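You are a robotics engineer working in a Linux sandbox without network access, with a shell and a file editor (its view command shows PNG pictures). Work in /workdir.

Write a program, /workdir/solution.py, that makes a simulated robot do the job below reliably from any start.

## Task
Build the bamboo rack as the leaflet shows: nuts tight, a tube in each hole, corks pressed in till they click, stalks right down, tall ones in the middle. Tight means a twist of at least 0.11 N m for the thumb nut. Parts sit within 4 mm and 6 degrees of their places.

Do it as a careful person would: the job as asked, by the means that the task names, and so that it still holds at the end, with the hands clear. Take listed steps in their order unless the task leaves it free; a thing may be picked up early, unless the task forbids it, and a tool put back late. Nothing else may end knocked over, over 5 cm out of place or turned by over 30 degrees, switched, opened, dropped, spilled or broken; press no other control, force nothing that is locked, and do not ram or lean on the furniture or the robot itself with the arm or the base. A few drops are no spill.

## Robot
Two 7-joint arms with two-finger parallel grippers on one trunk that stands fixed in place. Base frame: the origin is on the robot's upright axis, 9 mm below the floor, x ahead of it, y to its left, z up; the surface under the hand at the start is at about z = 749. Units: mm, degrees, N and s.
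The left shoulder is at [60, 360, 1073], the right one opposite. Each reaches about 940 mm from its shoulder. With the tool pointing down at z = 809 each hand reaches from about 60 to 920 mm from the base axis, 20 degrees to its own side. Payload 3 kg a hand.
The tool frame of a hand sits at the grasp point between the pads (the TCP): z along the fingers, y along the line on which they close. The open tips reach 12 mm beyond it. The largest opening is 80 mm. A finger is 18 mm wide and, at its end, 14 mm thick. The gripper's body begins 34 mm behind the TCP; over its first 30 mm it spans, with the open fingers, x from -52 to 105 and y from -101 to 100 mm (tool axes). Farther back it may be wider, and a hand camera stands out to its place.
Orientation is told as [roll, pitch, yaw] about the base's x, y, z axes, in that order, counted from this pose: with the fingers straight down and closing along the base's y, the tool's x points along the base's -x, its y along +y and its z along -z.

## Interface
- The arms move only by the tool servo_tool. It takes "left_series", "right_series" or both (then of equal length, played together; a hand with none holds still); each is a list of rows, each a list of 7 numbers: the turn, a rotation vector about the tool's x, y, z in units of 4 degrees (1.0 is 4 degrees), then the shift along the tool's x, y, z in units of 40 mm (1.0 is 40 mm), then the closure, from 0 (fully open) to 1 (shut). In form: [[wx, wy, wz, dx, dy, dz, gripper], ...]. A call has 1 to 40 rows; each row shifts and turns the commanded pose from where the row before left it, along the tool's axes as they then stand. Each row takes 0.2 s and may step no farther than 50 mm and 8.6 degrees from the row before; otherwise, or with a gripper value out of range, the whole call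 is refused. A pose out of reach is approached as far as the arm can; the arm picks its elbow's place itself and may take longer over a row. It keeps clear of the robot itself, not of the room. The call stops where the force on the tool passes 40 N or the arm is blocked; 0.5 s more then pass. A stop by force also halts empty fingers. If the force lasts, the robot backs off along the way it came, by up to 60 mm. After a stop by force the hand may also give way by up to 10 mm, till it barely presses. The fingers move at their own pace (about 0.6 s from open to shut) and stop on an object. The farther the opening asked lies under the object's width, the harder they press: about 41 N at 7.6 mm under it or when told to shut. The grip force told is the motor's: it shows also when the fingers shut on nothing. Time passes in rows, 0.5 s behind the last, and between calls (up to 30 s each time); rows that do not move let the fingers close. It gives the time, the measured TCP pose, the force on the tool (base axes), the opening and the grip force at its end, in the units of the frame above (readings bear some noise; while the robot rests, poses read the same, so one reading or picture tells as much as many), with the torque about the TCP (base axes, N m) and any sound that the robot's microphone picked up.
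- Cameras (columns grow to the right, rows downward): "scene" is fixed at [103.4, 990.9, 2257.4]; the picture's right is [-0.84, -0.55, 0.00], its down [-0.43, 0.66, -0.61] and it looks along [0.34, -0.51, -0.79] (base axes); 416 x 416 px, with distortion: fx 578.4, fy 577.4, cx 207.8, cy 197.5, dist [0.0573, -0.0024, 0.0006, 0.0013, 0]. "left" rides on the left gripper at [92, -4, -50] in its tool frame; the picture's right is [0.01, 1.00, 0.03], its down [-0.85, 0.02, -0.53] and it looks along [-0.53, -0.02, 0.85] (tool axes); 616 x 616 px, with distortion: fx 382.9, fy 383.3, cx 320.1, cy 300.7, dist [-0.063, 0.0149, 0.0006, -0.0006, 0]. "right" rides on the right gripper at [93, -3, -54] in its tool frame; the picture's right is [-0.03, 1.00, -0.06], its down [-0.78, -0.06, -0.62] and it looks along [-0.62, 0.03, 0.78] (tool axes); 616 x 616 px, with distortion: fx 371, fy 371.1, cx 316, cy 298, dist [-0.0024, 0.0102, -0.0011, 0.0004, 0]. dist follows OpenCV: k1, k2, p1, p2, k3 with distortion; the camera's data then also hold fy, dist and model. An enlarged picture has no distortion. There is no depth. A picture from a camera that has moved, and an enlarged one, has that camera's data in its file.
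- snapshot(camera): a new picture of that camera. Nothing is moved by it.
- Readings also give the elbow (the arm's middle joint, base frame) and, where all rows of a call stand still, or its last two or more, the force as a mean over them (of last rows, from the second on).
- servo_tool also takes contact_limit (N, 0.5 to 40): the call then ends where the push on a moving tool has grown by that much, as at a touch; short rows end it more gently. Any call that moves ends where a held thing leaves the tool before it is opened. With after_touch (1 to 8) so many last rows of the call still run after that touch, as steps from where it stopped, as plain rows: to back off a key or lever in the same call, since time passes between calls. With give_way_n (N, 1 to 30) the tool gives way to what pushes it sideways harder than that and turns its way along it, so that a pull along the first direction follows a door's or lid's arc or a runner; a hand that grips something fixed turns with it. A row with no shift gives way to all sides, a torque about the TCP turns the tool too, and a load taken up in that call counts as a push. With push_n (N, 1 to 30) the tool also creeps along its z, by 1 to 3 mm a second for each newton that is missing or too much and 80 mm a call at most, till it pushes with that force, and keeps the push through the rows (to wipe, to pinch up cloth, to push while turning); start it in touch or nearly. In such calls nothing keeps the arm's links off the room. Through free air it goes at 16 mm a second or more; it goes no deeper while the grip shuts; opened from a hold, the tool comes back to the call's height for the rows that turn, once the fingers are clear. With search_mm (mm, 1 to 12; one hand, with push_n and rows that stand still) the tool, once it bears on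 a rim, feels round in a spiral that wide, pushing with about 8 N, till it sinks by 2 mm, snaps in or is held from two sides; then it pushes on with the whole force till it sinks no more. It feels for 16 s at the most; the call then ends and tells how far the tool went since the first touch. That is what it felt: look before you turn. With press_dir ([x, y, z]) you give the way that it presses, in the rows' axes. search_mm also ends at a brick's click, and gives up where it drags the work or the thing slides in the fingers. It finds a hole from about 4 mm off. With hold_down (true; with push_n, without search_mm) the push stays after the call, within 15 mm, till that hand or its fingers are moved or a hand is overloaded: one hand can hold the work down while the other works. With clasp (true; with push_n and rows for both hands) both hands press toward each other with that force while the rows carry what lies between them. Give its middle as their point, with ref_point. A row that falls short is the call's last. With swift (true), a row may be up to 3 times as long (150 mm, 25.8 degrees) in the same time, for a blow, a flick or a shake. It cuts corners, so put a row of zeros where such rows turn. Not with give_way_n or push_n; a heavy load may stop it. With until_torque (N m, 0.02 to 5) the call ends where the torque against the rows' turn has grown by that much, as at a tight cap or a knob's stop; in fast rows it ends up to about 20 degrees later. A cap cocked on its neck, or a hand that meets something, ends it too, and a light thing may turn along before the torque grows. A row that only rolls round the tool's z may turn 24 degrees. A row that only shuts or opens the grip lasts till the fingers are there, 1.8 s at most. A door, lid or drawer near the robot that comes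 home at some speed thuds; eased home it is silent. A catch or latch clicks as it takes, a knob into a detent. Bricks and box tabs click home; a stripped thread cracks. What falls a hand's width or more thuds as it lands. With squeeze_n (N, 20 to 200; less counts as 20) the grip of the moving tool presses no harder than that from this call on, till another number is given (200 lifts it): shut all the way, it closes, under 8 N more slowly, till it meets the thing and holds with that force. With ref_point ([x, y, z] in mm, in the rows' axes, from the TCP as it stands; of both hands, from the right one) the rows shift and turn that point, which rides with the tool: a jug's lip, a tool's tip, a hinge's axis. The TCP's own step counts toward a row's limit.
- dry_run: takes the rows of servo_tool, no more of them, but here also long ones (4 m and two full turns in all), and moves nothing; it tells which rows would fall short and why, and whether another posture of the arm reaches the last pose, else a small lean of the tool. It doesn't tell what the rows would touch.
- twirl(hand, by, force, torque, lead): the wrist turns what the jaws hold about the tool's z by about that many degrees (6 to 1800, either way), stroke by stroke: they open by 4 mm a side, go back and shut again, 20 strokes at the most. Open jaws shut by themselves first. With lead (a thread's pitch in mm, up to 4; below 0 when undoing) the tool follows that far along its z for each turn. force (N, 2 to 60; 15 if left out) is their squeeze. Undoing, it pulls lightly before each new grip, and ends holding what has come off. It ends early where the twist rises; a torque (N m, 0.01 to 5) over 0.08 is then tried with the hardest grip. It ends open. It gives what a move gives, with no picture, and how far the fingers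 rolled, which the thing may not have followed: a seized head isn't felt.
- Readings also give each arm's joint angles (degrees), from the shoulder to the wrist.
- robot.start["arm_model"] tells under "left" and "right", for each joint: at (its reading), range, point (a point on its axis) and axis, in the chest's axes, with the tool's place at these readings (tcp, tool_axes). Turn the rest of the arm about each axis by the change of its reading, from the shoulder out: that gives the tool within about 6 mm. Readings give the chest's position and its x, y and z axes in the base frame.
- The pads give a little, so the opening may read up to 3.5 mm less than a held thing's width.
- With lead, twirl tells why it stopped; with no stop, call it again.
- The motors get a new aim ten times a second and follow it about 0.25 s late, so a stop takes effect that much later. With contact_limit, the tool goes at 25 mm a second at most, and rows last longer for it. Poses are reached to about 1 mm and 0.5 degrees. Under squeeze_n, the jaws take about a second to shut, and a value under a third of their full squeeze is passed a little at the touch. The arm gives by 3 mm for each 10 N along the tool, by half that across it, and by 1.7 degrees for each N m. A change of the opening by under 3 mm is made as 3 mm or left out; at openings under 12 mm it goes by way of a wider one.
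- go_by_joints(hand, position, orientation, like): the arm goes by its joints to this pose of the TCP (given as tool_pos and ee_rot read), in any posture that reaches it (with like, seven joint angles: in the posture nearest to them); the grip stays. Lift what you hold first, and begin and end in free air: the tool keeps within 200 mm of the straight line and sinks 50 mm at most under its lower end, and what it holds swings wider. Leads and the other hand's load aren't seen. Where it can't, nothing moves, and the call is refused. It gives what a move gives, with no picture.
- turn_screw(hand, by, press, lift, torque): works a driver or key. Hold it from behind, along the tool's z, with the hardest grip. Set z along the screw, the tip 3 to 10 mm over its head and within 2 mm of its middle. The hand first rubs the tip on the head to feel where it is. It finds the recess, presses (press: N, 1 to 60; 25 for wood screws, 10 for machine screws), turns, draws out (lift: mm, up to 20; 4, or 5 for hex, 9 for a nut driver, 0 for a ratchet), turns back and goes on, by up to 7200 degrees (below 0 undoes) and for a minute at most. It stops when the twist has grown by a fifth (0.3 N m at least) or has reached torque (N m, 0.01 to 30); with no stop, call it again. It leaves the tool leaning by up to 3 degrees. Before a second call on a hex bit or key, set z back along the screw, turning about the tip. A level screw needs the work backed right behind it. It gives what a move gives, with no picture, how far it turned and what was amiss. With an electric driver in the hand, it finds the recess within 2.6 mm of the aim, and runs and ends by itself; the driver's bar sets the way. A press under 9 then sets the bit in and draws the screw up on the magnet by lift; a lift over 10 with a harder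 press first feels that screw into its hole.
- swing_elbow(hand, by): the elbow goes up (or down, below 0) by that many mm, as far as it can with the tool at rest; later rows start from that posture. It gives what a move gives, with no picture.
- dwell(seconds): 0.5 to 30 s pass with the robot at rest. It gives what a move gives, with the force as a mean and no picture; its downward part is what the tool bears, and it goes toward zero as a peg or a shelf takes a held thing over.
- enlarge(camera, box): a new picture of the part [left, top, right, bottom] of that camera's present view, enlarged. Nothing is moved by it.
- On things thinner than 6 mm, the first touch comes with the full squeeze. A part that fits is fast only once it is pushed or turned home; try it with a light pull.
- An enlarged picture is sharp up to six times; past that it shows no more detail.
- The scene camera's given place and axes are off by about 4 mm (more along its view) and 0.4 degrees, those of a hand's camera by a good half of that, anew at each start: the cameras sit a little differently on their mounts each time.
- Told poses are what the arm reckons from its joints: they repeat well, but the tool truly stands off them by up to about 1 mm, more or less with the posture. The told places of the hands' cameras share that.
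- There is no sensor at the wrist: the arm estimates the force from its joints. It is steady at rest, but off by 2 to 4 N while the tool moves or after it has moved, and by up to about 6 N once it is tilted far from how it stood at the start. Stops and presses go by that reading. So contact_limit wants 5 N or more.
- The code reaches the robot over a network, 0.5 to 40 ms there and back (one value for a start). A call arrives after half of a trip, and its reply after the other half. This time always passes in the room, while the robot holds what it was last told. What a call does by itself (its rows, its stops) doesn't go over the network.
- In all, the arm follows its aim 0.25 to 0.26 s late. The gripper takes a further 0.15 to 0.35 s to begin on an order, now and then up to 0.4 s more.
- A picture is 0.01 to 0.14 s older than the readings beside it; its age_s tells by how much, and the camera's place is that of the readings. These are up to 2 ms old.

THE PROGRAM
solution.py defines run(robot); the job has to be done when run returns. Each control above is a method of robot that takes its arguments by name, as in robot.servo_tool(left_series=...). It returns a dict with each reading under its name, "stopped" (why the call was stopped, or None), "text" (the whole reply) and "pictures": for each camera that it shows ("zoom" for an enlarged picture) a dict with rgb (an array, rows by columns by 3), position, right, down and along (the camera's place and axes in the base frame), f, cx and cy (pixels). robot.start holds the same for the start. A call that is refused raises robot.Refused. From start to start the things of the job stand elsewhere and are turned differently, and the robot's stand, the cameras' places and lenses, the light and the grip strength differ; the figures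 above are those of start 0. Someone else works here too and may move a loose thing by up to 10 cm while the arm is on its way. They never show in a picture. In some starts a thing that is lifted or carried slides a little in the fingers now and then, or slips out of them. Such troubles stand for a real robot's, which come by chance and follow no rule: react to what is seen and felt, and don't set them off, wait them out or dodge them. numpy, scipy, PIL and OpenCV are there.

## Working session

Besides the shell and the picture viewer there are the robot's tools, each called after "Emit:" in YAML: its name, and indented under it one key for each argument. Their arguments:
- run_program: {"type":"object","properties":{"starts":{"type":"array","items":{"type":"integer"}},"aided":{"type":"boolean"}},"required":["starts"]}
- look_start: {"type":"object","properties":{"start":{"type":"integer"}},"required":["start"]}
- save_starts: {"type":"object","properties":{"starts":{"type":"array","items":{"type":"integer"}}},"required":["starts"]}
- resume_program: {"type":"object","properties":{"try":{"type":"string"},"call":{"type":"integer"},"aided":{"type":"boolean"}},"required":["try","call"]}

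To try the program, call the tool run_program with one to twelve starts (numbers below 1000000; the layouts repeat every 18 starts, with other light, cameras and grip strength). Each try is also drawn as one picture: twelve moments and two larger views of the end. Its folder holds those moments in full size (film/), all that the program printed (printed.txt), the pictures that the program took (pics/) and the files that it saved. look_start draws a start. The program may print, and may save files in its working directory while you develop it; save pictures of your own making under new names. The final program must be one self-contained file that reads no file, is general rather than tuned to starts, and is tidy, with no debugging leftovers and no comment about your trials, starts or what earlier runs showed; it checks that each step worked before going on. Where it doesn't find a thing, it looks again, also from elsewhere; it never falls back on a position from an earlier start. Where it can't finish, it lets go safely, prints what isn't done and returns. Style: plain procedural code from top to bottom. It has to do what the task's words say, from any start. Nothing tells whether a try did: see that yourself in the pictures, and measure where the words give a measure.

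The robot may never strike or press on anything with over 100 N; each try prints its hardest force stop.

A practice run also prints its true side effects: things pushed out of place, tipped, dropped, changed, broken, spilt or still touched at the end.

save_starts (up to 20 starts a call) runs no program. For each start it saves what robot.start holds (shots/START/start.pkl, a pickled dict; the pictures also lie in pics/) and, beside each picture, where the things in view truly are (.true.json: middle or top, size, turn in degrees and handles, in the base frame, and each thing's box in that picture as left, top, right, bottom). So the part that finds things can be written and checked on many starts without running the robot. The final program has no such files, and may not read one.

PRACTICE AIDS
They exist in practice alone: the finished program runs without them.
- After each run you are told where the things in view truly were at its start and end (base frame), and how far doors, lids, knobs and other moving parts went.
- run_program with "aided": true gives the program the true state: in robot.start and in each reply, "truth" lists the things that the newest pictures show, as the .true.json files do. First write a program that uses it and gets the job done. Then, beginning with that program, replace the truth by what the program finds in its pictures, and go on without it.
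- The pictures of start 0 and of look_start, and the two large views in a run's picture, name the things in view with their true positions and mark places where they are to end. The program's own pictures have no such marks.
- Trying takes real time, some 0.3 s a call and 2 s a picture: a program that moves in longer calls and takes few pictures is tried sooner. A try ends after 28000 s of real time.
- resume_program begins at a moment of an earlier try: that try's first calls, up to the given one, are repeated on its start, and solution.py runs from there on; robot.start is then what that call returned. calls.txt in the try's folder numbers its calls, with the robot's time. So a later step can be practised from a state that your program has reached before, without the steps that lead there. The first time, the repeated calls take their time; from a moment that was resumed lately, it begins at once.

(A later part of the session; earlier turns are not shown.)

```bash
cd /workdir/dev/src; cat 40_view.py 50_find.py
```

```text
# ---------------------------------------------------------------- pictures

def make_view(picture, hand, hands):
    """A picture without distortion, with its edges, and with the hands that stand in its way."""
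    rgb, f = picture["rgb"], picture["f"]
    lens = np.array([[f, 0, picture["cx"]], [0, f, picture["cy"]], [0, 0, 1]])
    if "dist" in picture:
        given = lens.copy()
        given[1, 1] = picture["fy"]
        maps = cv2.initUndistortRectifyMap(given, np.array(picture["dist"], float), None, lens, rgb.shape[1::-1], cv2.CV_32F)
        rgb = cv2.remap(rgb, *maps, cv2.INTER_CUBIC, borderMode=cv2.BORDER_REPLICATE)
    axes = Rotation.from_matrix(np.c_[picture["right"], picture["down"], picture["along"]]).as_matrix()
    view = Record(hand=hand, hands=hands, rgb=rgb, f=f, centre=lens[:2, 2], size=len(rgb),
                  pose=pose_of(picture["position"], axes) @ now.camera_error[hand])
    colour_axes = np.array([[0.33, 0.34, 0.33], [-0.9, 0.9, 0], [-0.35, -0.35, 0.7]], np.float32)
    view.image = cv2.GaussianBlur(24 * np.sqrt(rgb.astype(np.float32) + 16), (0, 0), 0.9) @ colour_axes.T
    gx, gy = (cv2.Sobel(view.image, -1, i, 1 - i, scale=1 / 8) for i in (1, 0))
    xx, xy, yy = (gx * gx).sum(2), (gx * gy).sum(2), (gy * gy).sum(2)
    view.grain = float(np.clip(2.2 * np.sqrt(np.percentile(xx + yy, 35)), 1.2, 4.0))
    pixels = grid(*[np.arange(4, view.size, 8)] * 2)[:, ::-1]
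    covered = hidden(view.pose[:3, 3] + 300 * rays(view, pixels), view.pose[:3, 3], hands)
    covered = cv2.dilate(covered.reshape(-1, int(np.sqrt(len(pixels)))).astype(np.uint8), np.ones((3, 3)))
    view.free = 1 - cv2.resize(covered, rgb.shape[1::-1], interpolation=cv2.INTER_NEAREST)
    view.edges = ((xx - yy + 2j * xy) / (xx + yy + view.grain ** 2)).astype(np.complex64)
    view.free[[0, -1]] = view.free[:, [0, -1]] = 0
    return view


def rays(view, pixels):
    return unit(np.c_[(pixels - view.centre) / view.f, np.ones(len(pixels))]) @ view.pose[:3, :3].T


def project(view, points):
    local = to_local(view.pose, points)
    return view.f * local[..., :2] / np.maximum(local[..., 2:], 1) + view.centre


def pixel_size(view, point):
    return max(to_local(view.pose, point)[2], 1) / view.f


def look_up(image, pixels):
    index = np.clip(pixels + 0.5, 0, len(image) - 1).astype(np.int32)
    return image[index[..., 1], index[..., 0]]


def matched_features(views):
    """Features that two views share: both views' numbers and both rays in the cameras' axes."""
    sift = cv2.SIFT_create(1200, contrastThreshold=0.03, enable_precise_upscale=True)
    features = []
    for view in views:
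        keys, described = sift.detectAndCompute(cv2.cvtColor(view.rgb, cv2.COLOR_RGB2GRAY), view.free)
        features.append((rays(view, np.array([key.pt for key in keys])) @ view.pose[:3, :3], described))
    matches = []
    for i, j in combinations(range(len(views)), 2):
        for best, second in cv2.BFMatcher().knnMatch(features[i][1], features[j][1], k=2):
            if best.distance < 0.75 * second.distance:
                matches.append((i, j, *features[i][0][best.queryIdx], *features[j][0][best.trainIdx]))
    matches = np.array(matches)
    return matches[:, 0].astype(int), matches[:, 1].astype(int), matches[:, 2:5], matches[:, 5:]


def crossing(poses_a, rays_a, poses_b, rays_b):
    """By what angle pairs of rays miss each other, where they come nearest, and the sine between them."""
    a, b = np.einsum("nij,nj->ni", poses_a[:, :3, :3], rays_a), np.einsum("nij,nj->ni", poses_b[:, :3, :3], rays_b)
    baseline = poses_b[:, :3, 3] - poses_a[:, :3, 3]
    across_a, across_b, normal = np.cross(baseline, a), np.cross(baseline, b), np.cross(a, b)
    miss = (across_a * b).sum(1) / np.sqrt((across_a ** 2 + across_b ** 2).sum(1) + 1e-9)
    depth = (across_b * normal).sum(1) / ((normal ** 2).sum(1) + 1e-12)
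    return miss, poses_a[:, :3, 3] + depth[:, None] * a, np.linalg.norm(normal, axis=1) * (depth > 150)


def calibrate(views):
    """Finds how each camera truly sits on its hand, corrects the views, and returns the points that they share."""
    i, j, rays_i, rays_j = matched_features(views)
    count = len(views)
    to_views = np.zeros((6 * count, 12 + 6 * count))
    for k, view in enumerate(views):
        first = 6 * HANDS.index(view.hand)
        to_views[6 * k:6 * k + 6, first:first + 6] = np.diag([2.5] * 3 + [0.004] * 3)
        to_views[6 * k:6 * k + 6, 12 + 6 * k:18 + 6 * k] = np.diag([0.25] * 3 + [0.0004] * 3)
    share = np.minimum(1, 60 / np.bincount(i * count + j)[i * count + j])
    errors = np.zeros(12 + 6 * count)
    for noise in (0.004, 0.002, 0.001, 0.0007) + (0.0005,) * 5:
        poses = np.array([v.pose @ advanced(np.eye(4), e) for v, e in zip(views, (to_views @ errors).reshape(-1, 6))])
        miss, points, parallax = crossing(poses[i], rays_i, poses[j], rays_j)
        slope = np.zeros((len(i), 6 * count))
        for k, step in enumerate(1e-5 * np.eye(6)):
            nudged = poses @ advanced(np.eye(4), step)
            slope[np.arange(len(i)), 6 * i + k] = (crossing(nudged[i], rays_i, poses[j], rays_j)[0] - miss) / 1e-5
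            slope[np.arange(len(i)), 6 * j + k] = (crossing(poses[i], rays_i, nudged[j], rays_j)[0] - miss) / 1e-5
        slope = slope @ to_views
        weighted = slope.T * (share * (abs(miss) < 5 * noise) * (parallax > 0) / (noise ** 2 + miss ** 2))
        errors -= np.linalg.solve(weighted @ slope + np.eye(len(errors)), weighted @ miss + errors)
    for view, pose in zip(views, poses):
        view.pose = pose
    for hand, error in zip(HANDS, errors[:12].reshape(2, 6) * ([2.5] * 3 + [0.004] * 3)):
        now.camera_error[hand] = now.camera_error[hand] @ advanced(np.eye(4), error)
    return points[(abs(miss) < 0.0012) & (parallax > 0.15)]


# ---------------------------------------------------------------- matching outlines

def shown_edges(view, group, spacing, others=()):
    """The part of a group's outline that the view shows, with other bodies and the hands in the way."""
    eye = view.pose[:3, 3]
    points, tangents = (np.vstack(parts) for parts in zip(*[outline(body, eye, spacing) for body in group]))
    pixels = project(view, points)
    keep = (pixels.min(1) > 4) & (pixels.max(1) < view.size - 5)
    points, tangents = points[keep], tangents[keep]
    keep = ~hidden(points, eye, [body for body in (*group, *others, *view.hands) if body.kind != "tube"])
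    return points[keep], tangents[keep]


def agreement(view, points, tangents, shifts):
    """For each shift of an outline and each of its points: the pixel, and +1 on an edge along it, -1 on one across."""
    along = unit(project(view, points + tangents) - project(view, points))
    local = to_local(view.pose, points).astype(np.float32) + (shifts @ view.pose[:3, :3]).astype(np.float32)[:, None]
    pixels = local[..., :2] * (np.float32(view.f) / np.maximum(local[..., 2:], 1)) + view.centre.astype(np.float32)
    return pixels, -(look_up(view.edges, pixels) * ((along[:, 0] - 1j * along[:, 1]) ** 2).astype(np.complex64)).real


def scores(group, views, shifts=np.zeros((1, 3)), others=(), spacing=2.0):
    """How well the views show a group of bodies after each of some small shifts: 0 not at all, 1 perfectly."""
    total, count = np.zeros(len(shifts)), 5
    for view in views:
        points, tangents = shown_edges(view, group, spacing, others)
        if len(points):
            total += agreement(view, points, tangents, shifts)[1].sum(1)
            count += len(points)
    return total / count


def nearest_edges(view, points, tangents, reach):
    """For outline points: the direction in which they can be measured, the way to the nearest edge, and its clearness."""
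    pixels = project(view, points)
    along = unit(project(view, points + 0.1 * tangents) - pixels)
    across = along[:, ::-1] * [1, -1]
    slope = np.stack([((project(view, points + 0.1 * axis) - pixels) * across).sum(1) / 0.1 for axis in np.eye(3)], 1)
    per_mm = np.linalg.norm(slope, axis=1)
    width = np.clip(reach * per_mm, 1.0, 25.0)
    steps = span(2 * np.median(width) + 2, 0.75)
    profile = 0
    for aside in (-1.5, 0, 1.5):
        where = (pixels[:, None] + aside * along[:, None] + steps[:, None] * across[:, None]).astype(np.float32)
        profile = profile + cv2.remap(view.image, where, None, cv2.INTER_LINEAR, borderMode=cv2.BORDER_REPLICATE) / 3
    strength = np.linalg.norm(np.gradient(profile, 0.75, axis=1), axis=2)
    before, here, after = strength[:, :-2], strength[:, 1:-1], strength[:, 2:]
    found = look_up(view.edges, pixels[:, None] + steps[1:-1, None] * across[:, None])
    aligned = np.clip((found * ((across[:, :1] - 1j * across[:, 1:]) ** 2)).real / (abs(found) + 1e-6), 0, 1) ** 3
    offset = steps[1:-1] + 0.75 * np.clip((after - before) / (2 * np.maximum(2 * here - before - after, 1e-6)), -0.5, 0.5)
    clear = (here >= before) * (here > after) * aligned * here ** 2 / (here ** 2 + view.grain ** 2)
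    best = np.arange(len(points)), (clear * here ** 0.3 * np.exp(-0.5 * (offset / width[:, None]) ** 2)).argmax(1)
    return slope / per_mm[:, None], offset[best] / per_mm, clear[best], 1 / per_mm


def fit(groups, slacks, views, reaches=(2.5, 1.5, 0.8, 0.5, 0.3), others=(), spacing=2.0, resize=False):
    """Moves rigid groups of bodies until their outlines lie on the edges in the views.

    A slack is (pose, shifts, turns): how far a group may be off along and about the axes of that pose.
    Each view may itself be slightly off, which cancels between groups that it shows together.
    With resize, the size of the kit is fitted too. Returns the moved groups.
    """
    spreads = [np.r_[np.broadcast_to(shifts, 3), np.radians(np.broadcast_to(turns, 3))] for _, shifts, turns in slacks]
    spreads = np.concatenate(spreads + [np.full(3 * len(views), 0.4), [0.03 * resize]])
    state, scale, moved = np.zeros(len(spreads)), now.scale, groups
    for reach in reaches:
        rows, ways, weights, widths = [np.zeros((0, len(state)))], [[]], [[]], [[]]
        for (v, view), (g, group) in product(enumerate(views), enumerate(moved)):
            own = slice(6 * len(groups) + 3 * v, 6 * len(groups) + 3 * v + 3)
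            view = placed(view, shifted(view.pose, (state * spreads)[own]))
            rest = [body for other in moved if other is not group for body in other]
            points, tangents = shown_edges(view, group, spacing, [*rest, *others])
            if len(points) < 3:
                continue
            direction, way, clear, pixel = nearest_edges(view, points, tangents, reach)
            frame = slacks[g][0]
            row = np.zeros((len(points), len(state)))
            row[:, 6 * g:6 * g + 3] = direction @ frame[:3, :3]
            row[:, 6 * g + 3:6 * g + 6] = np.cross(points - frame[:3, 3], direction) @ frame[:3, :3]
            row[:, own] = -direction
            row[:, -1] = ((points - group[0].pose[:3, 3]) * direction).sum(1)
            rows.append(row * spreads)
            ways.append(way + rows[-1] @ state)
            weights.append(clear * min(1, 60 / len(points)) / (0.2 ** 2 + (0.5 * pixel) ** 2))
            widths.append(np.maximum(0.7 * reach, 0.7 * pixel))
        rows, ways, weights, widths = np.vstack(rows), np.concatenate(ways), np.concatenate(weights), np.concatenate(widths)
        for _ in range(4):
            weighted = rows.T * (weights / (1 + ((ways - rows @ state) / widths) ** 2) ** 2)
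            state = np.linalg.solve(weighted @ rows + np.eye(len(state)), weighted @ ways)
        now.scale = scale * (1 + state[-1] * spreads[-1])
        steps = [(state * spreads)[6 * g:6 * g + 6].reshape(2, 3) @ frame[:3, :3].T for g, (frame, _, _) in enumerate(slacks)]
        changes = [advanced(pose_of(frame[:3, 3]), step.ravel()) @ pose_of(-frame[:3, 3]) for (frame, _, _), step in zip(slacks, steps)]
        moved = [[thing(body.kind, change @ body.pose) for body in group] for group, change in zip(groups, changes)]
    return moved


def refined(body, views, shifts=3.0, turns=0.0, others=(), **options):
    """One body, fitted to the views and scored."""
    body = fit([[body]], [(pose_of(middle_of(body), body.pose[:3, :3]), shifts, turns)], views, others=others, **options)[0][0]
    body.score = scores([body], views, others=others)[0]
    return body


# ---------------------------------------------------------------- finding things

def best_of(bodies, count=1):
    return sorted(bodies, key=lambda body: -body.score)[:count]


def sweep(body, views, centre, reach, count):
    """Slides a body over a level area; returns it at the places where its outline matches best."""
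    steps = span(50, 2.0)
    shifts, found = grid(steps, steps, [0]), []
    for tile in grid(span(reach[0] + 49, 100), span(reach[1] + 49, 100)) + centre[:2]:
        there = placed(body, pose_of([*tile, body.pose[2, 3]], body.pose[:3, :3]))
        total, seen = np.zeros(len(shifts)), np.full(len(shifts), 0.5)
        for view in views:
            free = look_up(view.free, project(view, middle_of(there) + shifts)) > 0
            if free.any():
                total[free] += agreement(view, *outline(there, view.pose[:3, 3], 6.0), shifts[free])[1].mean(1)
                seen += free
        match = (total / seen).reshape(len(steps), -1)
        peaks = np.flatnonzero((match >= cv2.dilate(match, np.ones((7, 7)))) & (match > 0.15))
        found += [thing(body.kind, shifted(there.pose, shifts[k]), match.flat[k]) for k in peaks]
    return best_of(found, count)


def rows_of_four(found, spacing):
    """Poses of the rows of four evenly spaced things that best explain what was found, the best first."""
    places, weights = np.array([body.pose[:3, 3] for body in found]), np.array([body.score for body in found])
    rows = []
    for a, b in combinations(places, 2):
        gaps = round(np.linalg.norm(b - a) / spacing)
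        if 1 <= gaps <= 3 and abs(np.linalg.norm(b - a) / gaps / spacing - 1) < 0.09:
            for first in range(gaps - 3, 1):
                row = a + (first + np.arange(4))[:, None] * (b - a) / gaps
                near = np.exp(-(np.linalg.norm(row[:, None] - places, axis=2) / 6) ** 2)
                rows.append(Record(pose=pose_of(row.mean(0), turn(UP, heading(b - a))), score=(near * weights).max(1).mean(),
                                   scale=np.linalg.norm(b - a) / gaps / spacing))
    return best_of(rows, len(rows))


def find_boards(kind, views, centre, reach, heights, resize=False):
    """The base or the rail, found by its row of holes; the likeliest first."""
    top, scale, boards = CIRCLES[kind][0][1], now.scale, []
    for height in heights:
        tried = []
        holes = sweep(thing("hole", pose_of(UP * (height + top * scale))), views, centre, reach, 40)
        for row in rows_of_four(holes, 50 * scale):
            if len(tried) < 4 and all(np.linalg.norm(row.pose[:3, 3] - place) > 10 for place in tried):
                tried.append(row.pose[:3, 3])
                now.scale = scale * row.scale if resize else scale
                board = refined(thing(kind, shifted(row.pose, -UP * top * scale)), views, 6, (0.3, 0.3, 3) if kind == "rail" else (0, 0, 3),
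                                reaches=(4, 3, 2, 1, 0.5), spacing=4.0, resize=resize)
                board.scale, now.scale = now.scale, scale
                boards.append(board)
    return best_of(boards, len(boards))


def find_mat(holder, views, centre):
    """A mat and its four holders, which stand along its far edge."""
    found = sweep(thing(holder, pose_of(UP * (now.table + MAT * now.scale))), views, centre, (200, 200), 30)
    for row in rows_of_four(found, 60 * now.scale)[:1]:
        axes = row.pose[:3, :3] @ turn(UP, 0 if row.pose[0, 1] > 0 else 180)
        holders = [refined(thing(holder, shifted(row.pose, x * now.scale * axes[:, 0])), views, (3, 3, 0.5))
                   for x in (-90, -30, 30, 90)]
        mat = thing("mat", pose_of(row.pose[:3, 3] - now.scale * (69 * axes[:, 1] + MAT * UP), axes))
        return [refined(mat, views, (5, 5, 0.3), (0, 0, 1.5), spacing=6.0)] + holders
    return []


def edge_near(a, b, views, direction, reach):
    """How far along the direction the clearest straight edge lies from the line a to b, and how clear it is."""
    line, steps = line_edge(a, b, 8.0), span(reach, 1.0)
    total, count = np.zeros(len(steps)), np.full(len(steps), 20.0)
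    for view in views:
        shown = line[look_up(view.free, project(view, line[:, :3])) > 0]
        pixels, match = agreement(view, shown[:, :3], shown[:, 3:], steps[:, None] * direction)
        total += (match * look_up(view.free, pixels)).sum(1)
        count += look_up(view.free, pixels).sum(1)
    return steps[(total / count).argmax()], (total / count).max()


def find_table_edge(views, behind):
    """A pose on the table's front edge, ahead of a point on the table; its x axis points onto the table."""
    edges = []
    for yaw in span(24, 0.75):
        pose = pose_of([*behind[:2], now.table], turn(UP, yaw)) @ pose_of([-190, 0, 0])
        way, score = edge_near(*to_world(pose, [[0, -250, 0], [0, 250, 0]]), views, pose[:3, 0], 130)
        edges.append(Record(pose=pose @ pose_of([way, 0, 0]), score=score))
    return best_of(edges)[0].pose


def find_leaflet(points, views):
    """The leaflet as a solid: the steep plane that holds most of the points above the table."""
    points = points[(abs(points - [1000, now.base.pose[1, 3], now.table + 200]) < [300, 700, 185]).all(1)]
    best = points[:0]
    for a, b, c in np.random.default_rng(0).choice(points, (500, 3)) if len(points) else []:
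        normal = unit(np.cross(b - a, c - a))
        members = points[abs((points - a) @ normal) < 2.5]
        if abs(normal[0]) > 0.5 and len(members) > len(best):
            best = members
    if len(best) < 40:
        return []
    best = best[cKDTree(best).query(best, 12)[0][:, -1] < 45]
    back = np.linalg.eigh(np.cov(best.T))[1][:, 0]
    back = back * np.sign(back[0])
    across = unit(np.cross(UP, back))
    pose = pose_of(best.mean(0), np.c_[back, across, np.cross(back, across)])
    low, high = to_local(pose, best).min(0), to_local(pose, best).max(0)
    foot = (now.table - pose[2, 3]) / pose[2, 2]
    right, left = (y + edge_near(*to_world(pose, [[0, y, foot], [0, y, foot + 250]]), views, across, 45)[0]
                   for y in (low[1] - 30, high[1] + 30))
    solids = [(False, 59, (left + right) / 2, 61, (left - right) / 2 + 2, foot, max(high[2] + 40, foot + 380))]
    return [make_body("leaflet", pose, solids)]


def support_at(point):
    """The height of the table or of the mat that lies there."""
    inside = [[point[0], point[1], now.table + 3]]
    return now.table + MAT * now.scale * any(distance_to(body, inside)[0] < 0 for body in now.scenery if body.kind == "mat")


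def axis_points(body, count=8):
    return to_world(body.pose, np.linspace(0.1, 0.9, count)[:, None] * UP * length_of(body.kind))


def accept(candidates, others, count, least):
    """The best candidates that rest on something and do not stand inside each other or inside the others."""
    taken = []
    for body in best_of(candidates, len(candidates)):
        rivals = [other for other in (*others, *taken) if other.kind not in ("mat", HOLDER.get(body.kind))]
        if body.score > least and all(distance_to(other, axis_points(body)).min() > body.solids[0][3] / 2 for other in rivals):
            skin = to_world(body.pose, surface(with_leaves(body).solids, 4.0))
            gaps = [skin[:, 2].min() - now.table] + [distance_to(other, skin).min() for other in (*others, *taken)]
            if gaps[0] > -8 and min(gaps) < 4.5:
                taken.append(body)
    return taken[:count]


def find_small(kind, views, centre, reach, others, count):
    """Sleeves, nuts or corks: upright if there are enough of those, else on any face."""
    length, radius = length_of(kind), thing(kind, np.eye(4)).solids[0][3]
    lying = [turn(UP, yaw) @ turn(Y_AXIS, 90) for yaw in (range(0, 180, 10) if kind == "sleeve" else range(0, 360, 20))]
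    fallen = [pose_of(UP * radius, axes) for axes in lying] + [pose_of(UP * length, turn(Y_AXIS, 180))] * (kind != "sleeve")
    candidates = []
    for poses, least in (([np.eye(4)], 0.55), (fallen, 0.42)):
        rough = [body for pose, rise in product(poses, (0, MAT * now.scale))
                 for body in sweep(thing(kind, shifted(pose, UP * (now.table + rise))), views, centre, reach, 15)
                 if accept([body], others, 1, 0)]
        candidates += [refined(body, views, 2.5, (8, 8, 0) if 0 < tilt(body.pose) < 179 else 0, others) for body in best_of(rough, 3 * count + len(poses))]
        found = accept(candidates, others, count, least)
        if len(found) == count:
            break
    return found


def greenness(view, point):
    """How much greener than its surroundings each pixel is, for things about as far away as the point."""
    if not hasattr(view, "green"):
        logs = np.log(cv2.GaussianBlur(view.rgb.astype(np.float32), (0, 0), 1.2) + 12)
        width = int(np.clip(70 * view.f / np.linalg.norm(view.pose[:3, 3] - point), 31, 301))
        green = logs @ np.float32([-0.78, 1, -0.22])
        around = cv2.morphologyEx(green, cv2.MORPH_OPEN, np.ones((width, width)))
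        view.green = green - np.maximum(around + np.median(green - around), np.percentile(green, 85))
    return view.green


def tinted(points, views, level, others=()):
    """For each point, the share of the views in which it looks green."""
    green, seen = np.zeros((2, len(points)))
    for view in views:
        pixels = project(view, points)
        free = look_up(view.free, pixels) * ~hidden(points, view.pose[:3, 3], [body for body in others if body.kind not in HOLDER])
        green += free * np.clip(look_up(greenness(view, points[len(points) // 2]), pixels) / level - 0.5, 0, 1)
        seen += free
    return green / np.maximum(seen, min(3, len(views)))


def run_through(points, middle, axis, radius):
    """Which points lie along a line, in the unbroken run that is nearest to its middle."""
    along = (points - middle) @ axis
    near = ((points - middle) ** 2).sum(1) - along ** 2 < radius ** 2
    ordered = np.sort(np.r_[along[near], 0])
    breaks = ordered[:-1][np.diff(ordered) > 14] + 1
    return near & (along > breaks[breaks < 0].max(initial=-np.inf)) & (along < breaks[breaks > 0].min(initial=np.inf))


def straight_runs(points, radius, shortest):
    """Splits points into straight runs of about that radius; gives the middle and the direction of each."""
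    chance, runs = np.random.default_rng(0), []
    while len(runs) < 10 and len(points) > 20:
        sample = points[chance.permutation(len(points))[:2000]]
        lines = [((a + b) / 2, unit(b - a)) for a, b in chance.choice(sample, (1500, 2))
                 if 0.5 * shortest < np.linalg.norm(b - a) < 2 * shortest]
        middle, axis = max(lines, key=lambda line: run_through(sample, *line, radius).sum(), default=(0 * UP, UP))
        for _ in range(3):
            members = points[run_through(points, middle, axis, radius + 1.5)]
            if len(members) < shortest * radius ** 2 / 60:
                return runs
            middle, axis = members.mean(0), np.linalg.eigh(np.cov(members.T))[1][:, 2]
        runs.append((middle, axis * np.sign(axis[2] + 1e-9)))
        points = points[~run_through(points, middle, axis, radius + 7)]
    return runs


def stalk_along(line, views, others):
    """The stalk on the axis of a pose. Its green length, pale nodes and dark leaves tell its kind and which way it lies."""
    axis, steps = line[:3, 2], span(260, 1.0)
    points = line[:3, 3] + steps[:, None] * axis
    red, seen = np.zeros(len(steps)), 1e-6
    for view in views:
        facing = points + 5.5 * unit(np.cross(axis, np.cross(view.pose[:3, 3] - points, axis)))
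        free = look_up(view.free, project(view, facing)) * ~hidden(facing, view.pose[:3, 3], others)
        profile = np.log(look_up(view.rgb[..., 0], project(view, facing)) + 12.0)
        red += free * np.clip(profile - np.median(profile[abs(steps) < 50]), -0.4, 0.4)
        seen += free
    red, green = red / seen, tinted(points, views, STALK_TINT, others)
    node = np.clip(5 * (red - np.maximum(np.roll(red, 5), np.roll(red, -5))), 0, 1) * np.roll(green, 6) * np.roll(green, -6)
    upright, best = axis[2] > 0.9, (40, None)
    for kind, way in product(STEM, (1,) if upright else (1, -1)):
        stalk, stem = thing(kind, pose_of(line[:3, 3], turn_onto(UP, way * axis))), STEM[kind] * now.scale
        feet = (support_at(line[:3, 3]) - line[2, 3]) / axis[2] + span(4, 0.5) if upright else span(70, 0.5) - way * stem / 1.6
        along = way * (steps - feet[:, None])
        merit = (((along > 0) & (along < stem + 32)) @ (green - 0.1 - 0.5 * (seen > 1)) - 4 * ((along > stem + 2) & (along < stem + 17)) @ (red * green)
                 + 25 * sum(np.interp(feet + way * z, steps, node - 0.3 * (seen > 1)) for _, z, _ in stalk.circles))
        if merit.max() > best[0]:
            best = merit.max(), placed(stalk, shifted(stalk.pose, feet[merit.argmax()] * axis))
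    return best[1]


def tube_along(line, views, others):
    """The tube on the axis of a pose. Its open end is where one looks through one wall instead of two."""
    axis, length = line[:3, 2], length_of("tube")
    tube = thing("tube", shifted(line, -axis * length / 2))
    slides = span(25, 0.5)[:, None] * axis
    tube = placed(tube, shifted(tube.pose, slides[scores([tube], views, slides, others).argmax()]))
    paling = []
    for view, (end, inward) in product(views, ((to_world(tube.pose, UP * length), -axis), (tube.pose[:3, 3], axis))):
        slant = np.tan(np.arcsin(min(0.85, abs(unit(end - view.pose[:3, 3]) @ axis))))
        pixels = project(view, end + np.array([[0], [5 * slant], [16 * slant + 2], [20 * slant + 2]]) * inward)
        paling.append(look_up(greenness(view, end), pixels) @ [-1, -1, 1, 1] * (slant > 0.45) * look_up(view.free, pixels).all())
    top, foot = (np.mean([p for p in paling[k::2] if p] or [0]) for k in (0, 1))
    return tube if top > foot or axis[2] > 0.9 else placed(tube, tube.pose @ pose_of(UP * length, turn(X_AXIS, 180)))


def find_long(kind, views, centre, reach, others, count):
    """Tubes, or stalks of either length, standing or lying: found by their colour, then fitted by their outline."""
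    level, along = (STALK_TINT, stalk_along) if kind in STEM else (TUBE_TINT, tube_along)
    points = grid(span(reach[0], 6), span(reach[1], 6), np.arange(4, length_of(kind) + 12, 6)) + [*centre[:2], now.table]
    points = points[tinted(points, views, level) > 0.45]
    for body in others:
        points = points[distance_to(body, points) > (30 if body.kind in STEM and kind == "tube" else 0)]
    points = np.vstack([(points[:, None] + grid(*[(-1.5, 1.5)] * 3)).reshape(-1, 3), [*centre[:2], now.table]])
    points = points[tinted(points, views, level, others) > 0.8]
    candidates, half = [], thing(kind, np.eye(4)).solids[0][6] / 2
    runs = straight_runs(points, thing(kind, np.eye(4)).solids[0][3], 0.6 * length_of(kind))
    if kind == "tube":
        runs += [(middle_of(body), UP) for body in sweep(thing(kind, pose_of(UP * (now.table + 4))), views, centre, reach, 30)
                 if tinted(axis_points(body), views, level).mean() > 0.75][:8]
    for middle, axis in runs:
        body = thing(kind, pose_of(middle - half * axis, turn_onto(UP, axis)))
        body = refined(body, views, (5, 5, 0.1), (8, 8, 0), others, reaches=(5, 4, 2.5, 1.5), spacing=4.0)
        body = along(shifted(body.pose, half * body.pose[:3, 2]), views, others) if body.score > 0.15 else None
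        if body and tinted(axis_points(body), views, level, others).mean() > 0.65:
            candidates.append(refined(body, views, 1.5, (2, 2, 0), others, reaches=(1.5, 0.8, 0.4)))
    return accept(candidates, others, count, 0.33)
```

```bash
cd /workdir/dev/src; cat 60_plan.py
```

```text
# ---------------------------------------------------------------- planning

def rack():
    return [now.base] + [thing(kind, now.base.pose @ pose) for (kind, _, _), pose in now.mounted.items()]


def on_base(x, z):
    return pose_of(now.scale * np.array([x, 0, z]))


def host_of(step):
    return next((other for other in now.mounted if other[0] == HOST.get(step[0]) and other[1] in (0, step[1])), None)


def entry_of(step):
    """The pose of a part whose foot is just meeting the rack."""
    host = host_of(step)
    offset = now.mounted[host] @ inverse(on_base(*host[1:])) if host else np.eye(4)
    return now.base.pose @ offset @ on_base(step[1], ENTRY[step[0]])


def mouths(step):
    """The points at which a part first meets the rack."""
    return to_world(entry_of(step), [[now.scale * x, 0, 0] for x in (RODS if step[0] == "rail" else (0,))])


def all_but(*bodies):
    return [body for body in (*now.scenery, *now.parts, *rack()) if all(body is not other for other in bodies)]


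def obstacles(*without):
    return [with_leaves(body) for body in all_but(*without)] + now.rests


def load_of(hand):
    return now.held if now.held and now.held.hand == hand else None


def held_part():
    return thing(now.held.kind, tool(now.held.hand) @ now.held.pose)


def arm_bodies(hand, pose, angles):
    _, _, _, elbow, wrist, _, _ = kinematics(hand, angles[None])[1][0]
    forearm = make_body("hand", pose_of(wrist, turn_onto(UP, unit(elbow - wrist))), [(True, 0, 0, 75, 75, -60, 440)])
    return [gripper(pose, opening(hand)), forearm]


@cache
def hand_skin():
    """Points on the shut hand, the gap that each needs, and the way in which it moves as the jaws open."""
    solids = gripper(np.eye(4), 0.01).solids
    parts = [(surface(solids[:2], 3.5), 1.0, 0.5), (surface(solids[2:6], 5), 2.0, 0.5), (surface(solids[6:], 12), 7.0, 0)]
    return (np.vstack([points for points, _, _ in parts]), np.concatenate([np.full(len(points), gap) for points, gap, _ in parts]),
            np.vstack([np.sign(points) * Y_AXIS * share for points, _, share in parts]))


def arm_skin(hand, pose, angles, width, load=None):
    """Points on a hand, its forearm and what it holds, and the gap that each needs."""
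    points, gaps, opens = hand_skin()
    _, _, _, elbow, wrist, _, _ = kinematics(hand, angles[None])[1][0]
    held = to_world(load.pose, surface(with_leaves(thing(load.kind, load.pose)).solids, 8)) if load else np.zeros((0, 3))
    points = to_world(pose, np.vstack([points + width * opens, held]))
    return np.vstack([points, np.linspace(wrist, elbow, 6)]), np.r_[gaps, np.zeros(len(held)), np.full(6, 80)]


def rooms_from(points, gaps, bodies, enough):
    """By how much the points clear each body, beyond the gaps that they need; at most what is enough."""
    rooms = np.array(np.broadcast_to(enough, len(bodies)), float)
    if bodies:
        middles = np.array([body.pose[:3, 3] + body.ball[0] * body.pose[:3, 2] for body in bodies])
        radii = np.array([body.ball[1] for body in bodies]) + np.maximum(rooms, 0)
        near = cdist(middles, points) < radii[:, None] + gaps
        for k in np.flatnonzero(near.any(1)):
            rooms[k] = min(rooms[k], (distance_to(bodies[k], points[near[k]]) - gaps[near[k]]).min())
    return rooms


def clearance(points, gaps, bodies, enough):
    return rooms_from(points, gaps, bodies, enough).min(initial=enough)


def grips(kind):
    """The ways to hold a thing: the tool's pose in the thing's frame, the width between the pads, and a cost."""
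    def grip(pad_middle, lean, width, cost):
        axes = tool_axes(0, lean, 0)
        return Record(pose=pose_of(pad_middle - PAD_AHEAD * axes[:, 2], axes), lean=lean, width=width, cost=cost)

    def extent(lean):
        return PAD_HALF * (abs(np.cos(np.radians(lean))) + abs(np.sin(np.radians(lean))))

    size, width = now.scale, 2 * thing(kind, np.eye(4)).solids[0][4]
    if kind == "base":
        return [grip([x * size, side * 26.2 * size, POCKET_FLOOR * size + 1.5 + extent(lean)], lean, 29.5 * size, abs(x) / 10 + abs(lean) / 4)
                for x, side, lean in product(HOLES, (-1, 1), (0, -10, 10))]
    if kind == "rail":
        return [grip([x, 0, 4.2], lean, width, abs(x) / 12 + abs(lean) / 10) for x, lean in product(span(50, 12.5), (0, -12, 12))]
    ways = []
    for lean in (*span(90, 15), -110, 110, -135, 135):
        if kind in ("nut", "cork"):
            heights = [extent(lean) + (2.5 if kind == "nut" else 9.5) if abs(lean) <= 90 else length_of(kind) - extent(lean) - 1.5]
        else:
            heights = size * np.array(GRIP_HEIGHTS[kind])
        shallow = extent(lean) - width / 2 + 1.2
        for (rank, height), out in product(enumerate(heights), (0, shallow / 2, shallow) if abs(lean) >= 45 and shallow > 0 else (0,)):
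            way = grip([np.sign(lean) * out, 0, height], lean, width, rank + out / 5 + abs(lean) / (12 if kind in PROUD else 90) + 0.7 * (lean % 90 > 0))
            points, gaps, _ = hand_skin()
            if distance_to(with_leaves(thing(kind, np.eye(4))), to_world(way.pose, points[gaps > 2])).min() > 2:
                ways.append(way)
    return ways


def same_poses(body):
    """The poses in which a body would look just as it does."""
    if body.kind in ("base", "rail"):
        return np.array([body.pose @ pose_of(0, turn(UP, spin)) for spin in ((0,) if body.kind == "base" else (0, 180))])
    pose = body.pose @ pose_of(0, turn(UP, heading(body.pose[2 if tilt(body.pose) > 5 else 0, :3])))
    ends = [pose, pose @ pose_of(UP * length_of("sleeve"), turn(Y_AXIS, 180))] if body.kind == "sleeve" else [pose]
    return np.array([end @ pose_of(0, turn(UP, spin)) for end in ends for spin in range(0, 360, 10)])


def crowding(hand, pose, angles, width, bodies):
    """The cost of working with open jaws at a pose, coming along the tool and leaving upward; and how far to open."""
    flat = [body for body in bodies if body.kind == "mat"]
    bodies = [body for body in bodies if body.kind != "mat"]
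    weights = np.array([0.02 if body.kind == "base" else 0.1 for body in bodies])
    best = np.inf, 0
    for play, cost in ((14, 0), (9, 0.7), (5, 2.5)):
        points, gaps = arm_skin(hand, pose, angles, width + play)
        if cost < best[0] and min((points[:, 2] - gaps).min() - now.table, clearance(points, gaps, flat, 1)) > -0.8:
            rooms = np.full(len(bodies), 8.0)
            for back, up in SWEEP:
                if rooms.min() > 0:
                    rooms = rooms_from(points - back * pose[:3, 2] + up * UP, gaps, bodies, rooms)
            if rooms.min() > 0 and width + play < 80:
                best = min(best, (cost + weights @ (8 - rooms) ** 2, width + play))
    return best


def stances(hand, body, ways):
    """For each way to hold a body: the tool's poses all round it, with the arm's posture and its cost.

    A thing that lies may also be taken askew, as it swings into line when the jaws close.
    """
    found = []
    for swing in (0, -20, 20, -40, 40) if getattr(body, "may_swing", False) else (0,):
        poses = same_poses(body)[None] @ np.array([way.pose for way in ways])[:, None]
        poses[..., :3, :3] = turn(UP, swing) @ poses[..., :3, :3]
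        angles, costs = (values.reshape(*poses.shape[:2], -1) for values in postures(hand, poses))
        costs = (costs[..., 0] + abs(angles[..., 6]) / 120 + abs(angles[..., 4]) / 150 + 6 * abs(poses[..., 2, 1])
                 + 3 * np.maximum(0, SIDE[hand] * poses[..., 1, 2])
                 + np.linalg.norm(body.pose[:3, 3] - shoulder(hand)) / 100 + abs(swing) / 5 + getattr(body, "cost", 0))
        slant = np.radians(abs(swing))
        found += [Record(hand=hand, body=body, way=way, poses=poses[k], angles=angles[k], costs=costs[k], best=None,
                         width=way.width / np.cos(slant) + 25 * np.tan(slant))
                  for k, way in enumerate(ways) if np.isfinite(costs[k]).any()]
    return found


def easiest(stance, around):
    """The easiest of a stance's poses among the bodies around it."""
    if stance.best is None:
        stance.best = Record(cost=np.inf)
        for k in np.argsort(stance.costs):
            if stance.costs[k] < stance.best.cost - 0.5:
                cost, width = crowding(stance.hand, stance.poses[k], stance.angles[k], stance.width, around)
                if stance.costs[k] + cost < stance.best.cost:
                    stance.best = Record(cost=stance.costs[k] + cost, pose=stance.poses[k], width=width, body=stance.body)
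    return stance.best


def plan_transfer(parts, targets, ways, gone=(), dearest=60):
    """The easiest way to take one of the parts to one of the targets in one grip, or None."""
    options, best = [], None
    for hand in HANDS:
        picks, puts = ([stance for body in bodies for stance in stances(hand, body, ways)] for bodies in (parts, targets))
        options += [(pick.way.cost + pick.costs.min() + put.costs.min(), pick, put)
                    for pick, put in product(picks, puts) if pick.way is put.way]
    for least, pick, put in sorted(options, key=lambda option: option[0]):
        if least < dearest - 0.5:
            cost = pick.way.cost + easiest(pick, obstacles(pick.body, *gone)).cost
            if cost + put.costs.min() < dearest and cost + easiest(put, obstacles(pick.body, *gone)).cost < dearest:
                dearest = cost + put.best.cost
                best = Record(hand=pick.hand, grip=pick.way, pick=pick.best, put=put.best, cost=dearest)
    return best


def floor_room(points, *without):
    """How far places lie from everything that stands on the table, from the mats' rims and from the table's edge."""
    places = points.reshape(-1, 3) * [1, 1, 0]
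    room = to_local(now.table_edge, places)[:, 0] + 10
    for body in obstacles(*without):
        if body.kind == "mat":
            rim = (abs(to_local(body.pose, places)[:, :2]) - body.solids[0][3:5]).max(1)
            room = np.minimum(room, 5 * abs(rim) - 60)
        else:
            room = np.minimum(room, distance_to(body, places + UP * (now.table + 15)))
    return room.reshape(points.shape[:-1])


def free_spots(part, count=4):
    """The part at free places that suit both arms: upright, or lying if it is a stalk or has to be turned over."""
    lying = part.kind in STEM or (tilt(part.pose) > 120 and part.kind != "sleeve")
    places = grid(np.arange(440, 800, 20), now.base.pose[1, 3] + span(380, 20), [0])
    strain = np.max([np.linalg.norm((places - shoulder(hand))[:, :2], axis=1) for hand in HANDS], 0)
    skin, spots = surface(with_leaves(part).solids, 40) - UP * length_of(part.kind) / 2, []
    for yaw in range(0, 360, 30) if lying or part.kind == "rail" else (0,):
        axes = turn(UP, yaw) @ turn(Y_AXIS, 87 * lying)
        room = floor_room(places[:, None] + skin @ axes.T, part).min(1)
        costs = np.maximum(0, 60 - room) / 10 + np.maximum(0, strain - 650) / 30
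        spots += [(cost, yaw, place, axes) for cost, place in zip(costs[room > 15], places[room > 15])]
    chosen = []
    for cost, yaw, place, axes in sorted(spots, key=lambda spot: spot[0]):
        foot = place - axes[:, 2] * [1, 1, 0] * length_of(part.kind) / 2
        spot = pose_of(foot + UP * (support_at(place) + lying * part.solids[0][3]), axes)
        if all(np.linalg.norm(difference(spot, other.pose) * [1, 1, 1, 90, 90, 90]) > 90 for other in chosen):
            chosen.append(Record(**vars(thing(part.kind, spot)), cost=cost))
        if len(chosen) == count * (1 + lying):
            break
    return chosen


def rack_strain(pose):
    """How badly the base would stand for the arms; infinite if neither can turn a nut on one of its rods."""
    rods = to_world(pose, [[x * now.scale, 0, 0] for x in RODS])
    left, right = (np.linalg.norm((rods - shoulder(hand))[:, :2], axis=1) for hand in HANDS)
    farthest = np.minimum(left, right).max()
    strain = np.clip((right.max() - 745) / 12, 0, 4) + np.clip((left.max() - 780) / 20, 0, 4) + max(0, farthest - 745) / 12
    return strain if farthest < 775 else np.inf


def plan_base():
    """The way to slide the base to where the arms reach all of it, or None if it is best left where it is."""
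    start, skin, options = now.base.pose, surface(now.base.solids[:1], 12), []
    for x, y, yaw in grid(np.arange(-240, 20, 15), span(150, 15), span(90, 10)):
        step = np.array([x, y, 0, 0, 0, np.radians(yaw)])
        options.append((rack_strain(advanced(start, step)) + 1.5 + hypot(x, y) / 80 + abs(yaw) / 50, step))
    around, targets = [body for body in obstacles(now.base) if all(body.kind != kind for kind, _, _ in now.mounted)], []
    for cost, step in sorted(options, key=lambda option: option[0]):
        if cost >= rack_strain(start) or len(targets) == 6:
            break
        swept = np.vstack([to_world(advanced(start, share * step), skin) for share in np.linspace(0, 1, 9)[1:]])
        gaps = np.repeat(np.linspace(2, 14, 8), len(skin))
        if to_local(now.table_edge, swept)[:, 0].min() > 0 and clearance(swept, gaps, around, 0) >= 0:
            swept = [body for x in RODS for body in in_twirl((advanced(start, step) @ on_base(x, 0))[:3, 3])]
            targets.append(Record(**vars(thing("base", advanced(start, step))), cost=cost + 3 * len(swept)))
    return plan_transfer([now.base], targets, grips("base"))


def plan_mounting(parts, seats, gone=()):
    """The easiest way to take one of the parts straight to one of the seats, or None."""
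    best = None
    for kind in dict.fromkeys(seat.kind for seat in seats):
        ways = [way for way in grips(kind) if abs(way.lean) <= 90]
        of_kind = ([body for body in bodies if body.kind == kind] for bodies in (parts, seats))
        best = plan_transfer(*of_kind, ways, gone, best.cost if best else 60) or best
    return best


def plan_relay(parts, seats, gone=()):
    """The way to set one of the parts down where it can be taken better, or None."""
    for part in parts:
        spots = [spot for spot in free_spots(part) if not seats or tilt(part.pose) > 120 or plan_mounting([spot], seats, [part, *gone])]
        plan = plan_transfer([part], spots, grips(part.kind), gone)
        if plan:
            return plan
    return None


def plan_step(seats):
    """What to do next toward filling the seats: mount a part, set one down elsewhere first, or clear the way to one."""
    parts = [part for part in now.parts if any(part.kind == seat.kind for seat in seats)]
    swept = [body for seat in seats if seat.kind == "nut" for body in in_twirl(seat.pose[:3, 3]) if body.kind in STEM]
    if swept and (plan := plan_relay(swept, [])):
        return plan
    for askew in (False, True):
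        for part in parts:
            part.may_swing = askew and part.kind in GRIP_HEIGHTS and abs(tilt(part.pose) - 90) < 20
        chosen = [part for part in parts if part.may_swing == askew]
        plan = plan_mounting(chosen, seats) or plan_relay(chosen, seats)
        if plan:
            return plan
    for part, other in sorted(product(parts, now.parts), key=lambda pair: distance_to(pair[0], axis_points(pair[1])).min()):
        if other is not part and distance_to(part, axis_points(other)).min() < 130:
            plan = (plan_mounting([part], seats, [other]) or plan_relay([part], seats, [other])) and plan_relay([other], [])
            if plan:
                return plan
    raise Setback(f"no {seats[0].kind} can be taken")


def open_seats():
    """The parts of the leaflet's present step that are still to be mounted, each in its place, from left to right."""
    steps = [step for step in STEPS if step not in now.mounted]
    seats = [Record(**vars(thing(kind, now.base.pose @ on_base(x, z + PROUD.get(kind, 0)))), step=(kind, x, z))
             for kind, x, z in steps if z == steps[0][2]]
    seats.sort(key=lambda seat: -seat.pose[1, 3])
    for rank, seat in enumerate(seats):
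        seat.cost = 4 * rank
    return seats


def ladder(hand, pose, angles, heights):
    """Poses above a pose at each of the heights, drawn in where the arm needs that, and their postures."""
    inward = unit((shoulder(hand) - pose[:3, 3]) * [1, 1, 0])
    rises, slants = np.maximum(0, heights - pose[2, 3]), np.linspace(0, 0.4, 6)
    poses = np.array([shifted(pose, rise * UP + slant * max(0, rise - 60) * inward) for rise, slant in product(rises, slants)])
    angles, awkward = solve(hand, poses, angles)
    chosen = (np.minimum(awkward, 20).reshape(len(rises), -1) + 4 * slants).argmin(1) + len(slants) * np.arange(len(rises))
    return list(zip(poses[chosen], angles[chosen]))


def arc(hand, start, end):
    """Poses and postures, a row apart, as the joints turn from one pose and posture to another without the tool sagging."""
    shares = np.linspace(0, 1, 121)[:, None]
    angles = start[1] + shares * (end[1] - start[1])
    poses = kinematics(hand, angles)[0]
    misfits = difference(poses[0], start[0]) * (1 - shares) + difference(poses[-1], end[0]) * shares
    poses[:, 2, 3] = np.maximum(poses[:, 2, 3], np.linspace(poses[0, 2, 3], poses[-1, 2, 3], len(poses)))
    steps = np.diff(poses, axis=0)
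    effort = np.maximum(np.linalg.norm(steps[:, :3, 3], axis=1), 212 * np.linalg.norm(steps[:, :3, :3], axis=(1, 2)))
    marks = np.linspace(0, effort.sum(), int(effort.sum() / 36) + 1, endpoint=False)
    knots = np.r_[np.searchsorted(np.r_[0, effort.cumsum()], marks), len(steps)]
    angles = solve(hand, poses[knots], angles[knots])[0]
    return list(zip(map(advanced, kinematics(hand, angles)[0], misfits[knots]), angles))


def route(hand, goal, width):
    """Poses and postures on the lowest way to a goal that keeps well clear of everything: up and across, then down."""
    start, load = tool(hand), load_of(hand)
    (posture,), (awkward,) = postures(hand, goal)
    if np.isinf(awkward):
        raise Setback("a place is out of reach")
    around = obstacles() + [make_body("table", pose_of(UP * now.table), [(False, 0, 0, 2000, 2000, -100, 0)])]
    lowest = min(start[2, 3], goal[2, 3])
    heights = np.arange(lowest, max(lowest + 1, now.table + 480), 25)
    up, down = ladder(hand, start, joints(hand), heights), ladder(hand, goal, posture, heights)
    tried = []
    for level in range(len(heights)):
        across = arc(hand, up[level], down[level])
        margins = [min(22, 14 * k, 14 * (len(across) - 1 - k)) for k in range(len(across))]
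        lack = max([margin - clearance(*arm_skin(hand, pose, angles, width, load), around, margin)
                    for (pose, angles), margin in zip(across, margins) if margin], default=0)
        tried.append((lack, level, across))
        if lack <= 0:
            break
    lack, level, across = min(tried)
    note("route", lack, level, len(across)) if lack > 0 else None
    climb, descent = ([rung for rung in rungs[1:level + 1] if rung[0][2, 3] > end[2, 3]] for rungs, end in ((up, start), (down, goal)))
    return climb + across[1:], descent[-2::-1] + [(goal, posture)]


def plan_put(targets):
    """The easiest way to bring the held part to one of the targets as it lies in the fingers, or None."""
    grip = Record(pose=inverse(now.held.pose), width=now.held.width + 2)
    puts = [easiest(stance, obstacles()) for target in targets if target.kind == now.held.kind
            for stance in stances(now.held.hand, target, [grip])]
    return min([put for put in puts if put.cost < np.inf], key=lambda put: put.cost, default=None)


def in_twirl(rod):
    """The things that a hand would sweep as it twirls a nut on the rod."""
    disc = make_body("hand", pose_of([*rod[:2], now.table]), [(True, 0, 0, 130, 130, 115, 400)])
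    return [body for body in (*now.scenery, *now.parts) if body.kind in ("leaflet", *STEM)
            and distance_to(disc, to_world(body.pose, surface(with_leaves(body).solids, 15))).min() < 0]


def view_pose(hand, point, azimuth, elevation, distance):
    """The tool's pose from which its camera looks at a point."""
    direction = turn(UP, azimuth) @ turn(Y_AXIS, elevation)[:, 0]
    axes = tool_axes(0, elevation - 60, azimuth)
    return pose_of(point - distance * direction - axes @ now.camera[hand][:3, 3], axes)


def drawn_in(hand, pose):
    """The nearest pose toward the shoulder that the arm reaches with ease."""
    inward = unit((shoulder(hand) - pose[:3, 3]) * [1, 1, 0])
    poses = [shifted(pose, way * inward) for way in range(0, 400, 10)]
    return poses[np.argmin(np.maximum(postures(hand, poses)[1], 1) + np.arange(len(poses)) / 20)]
```

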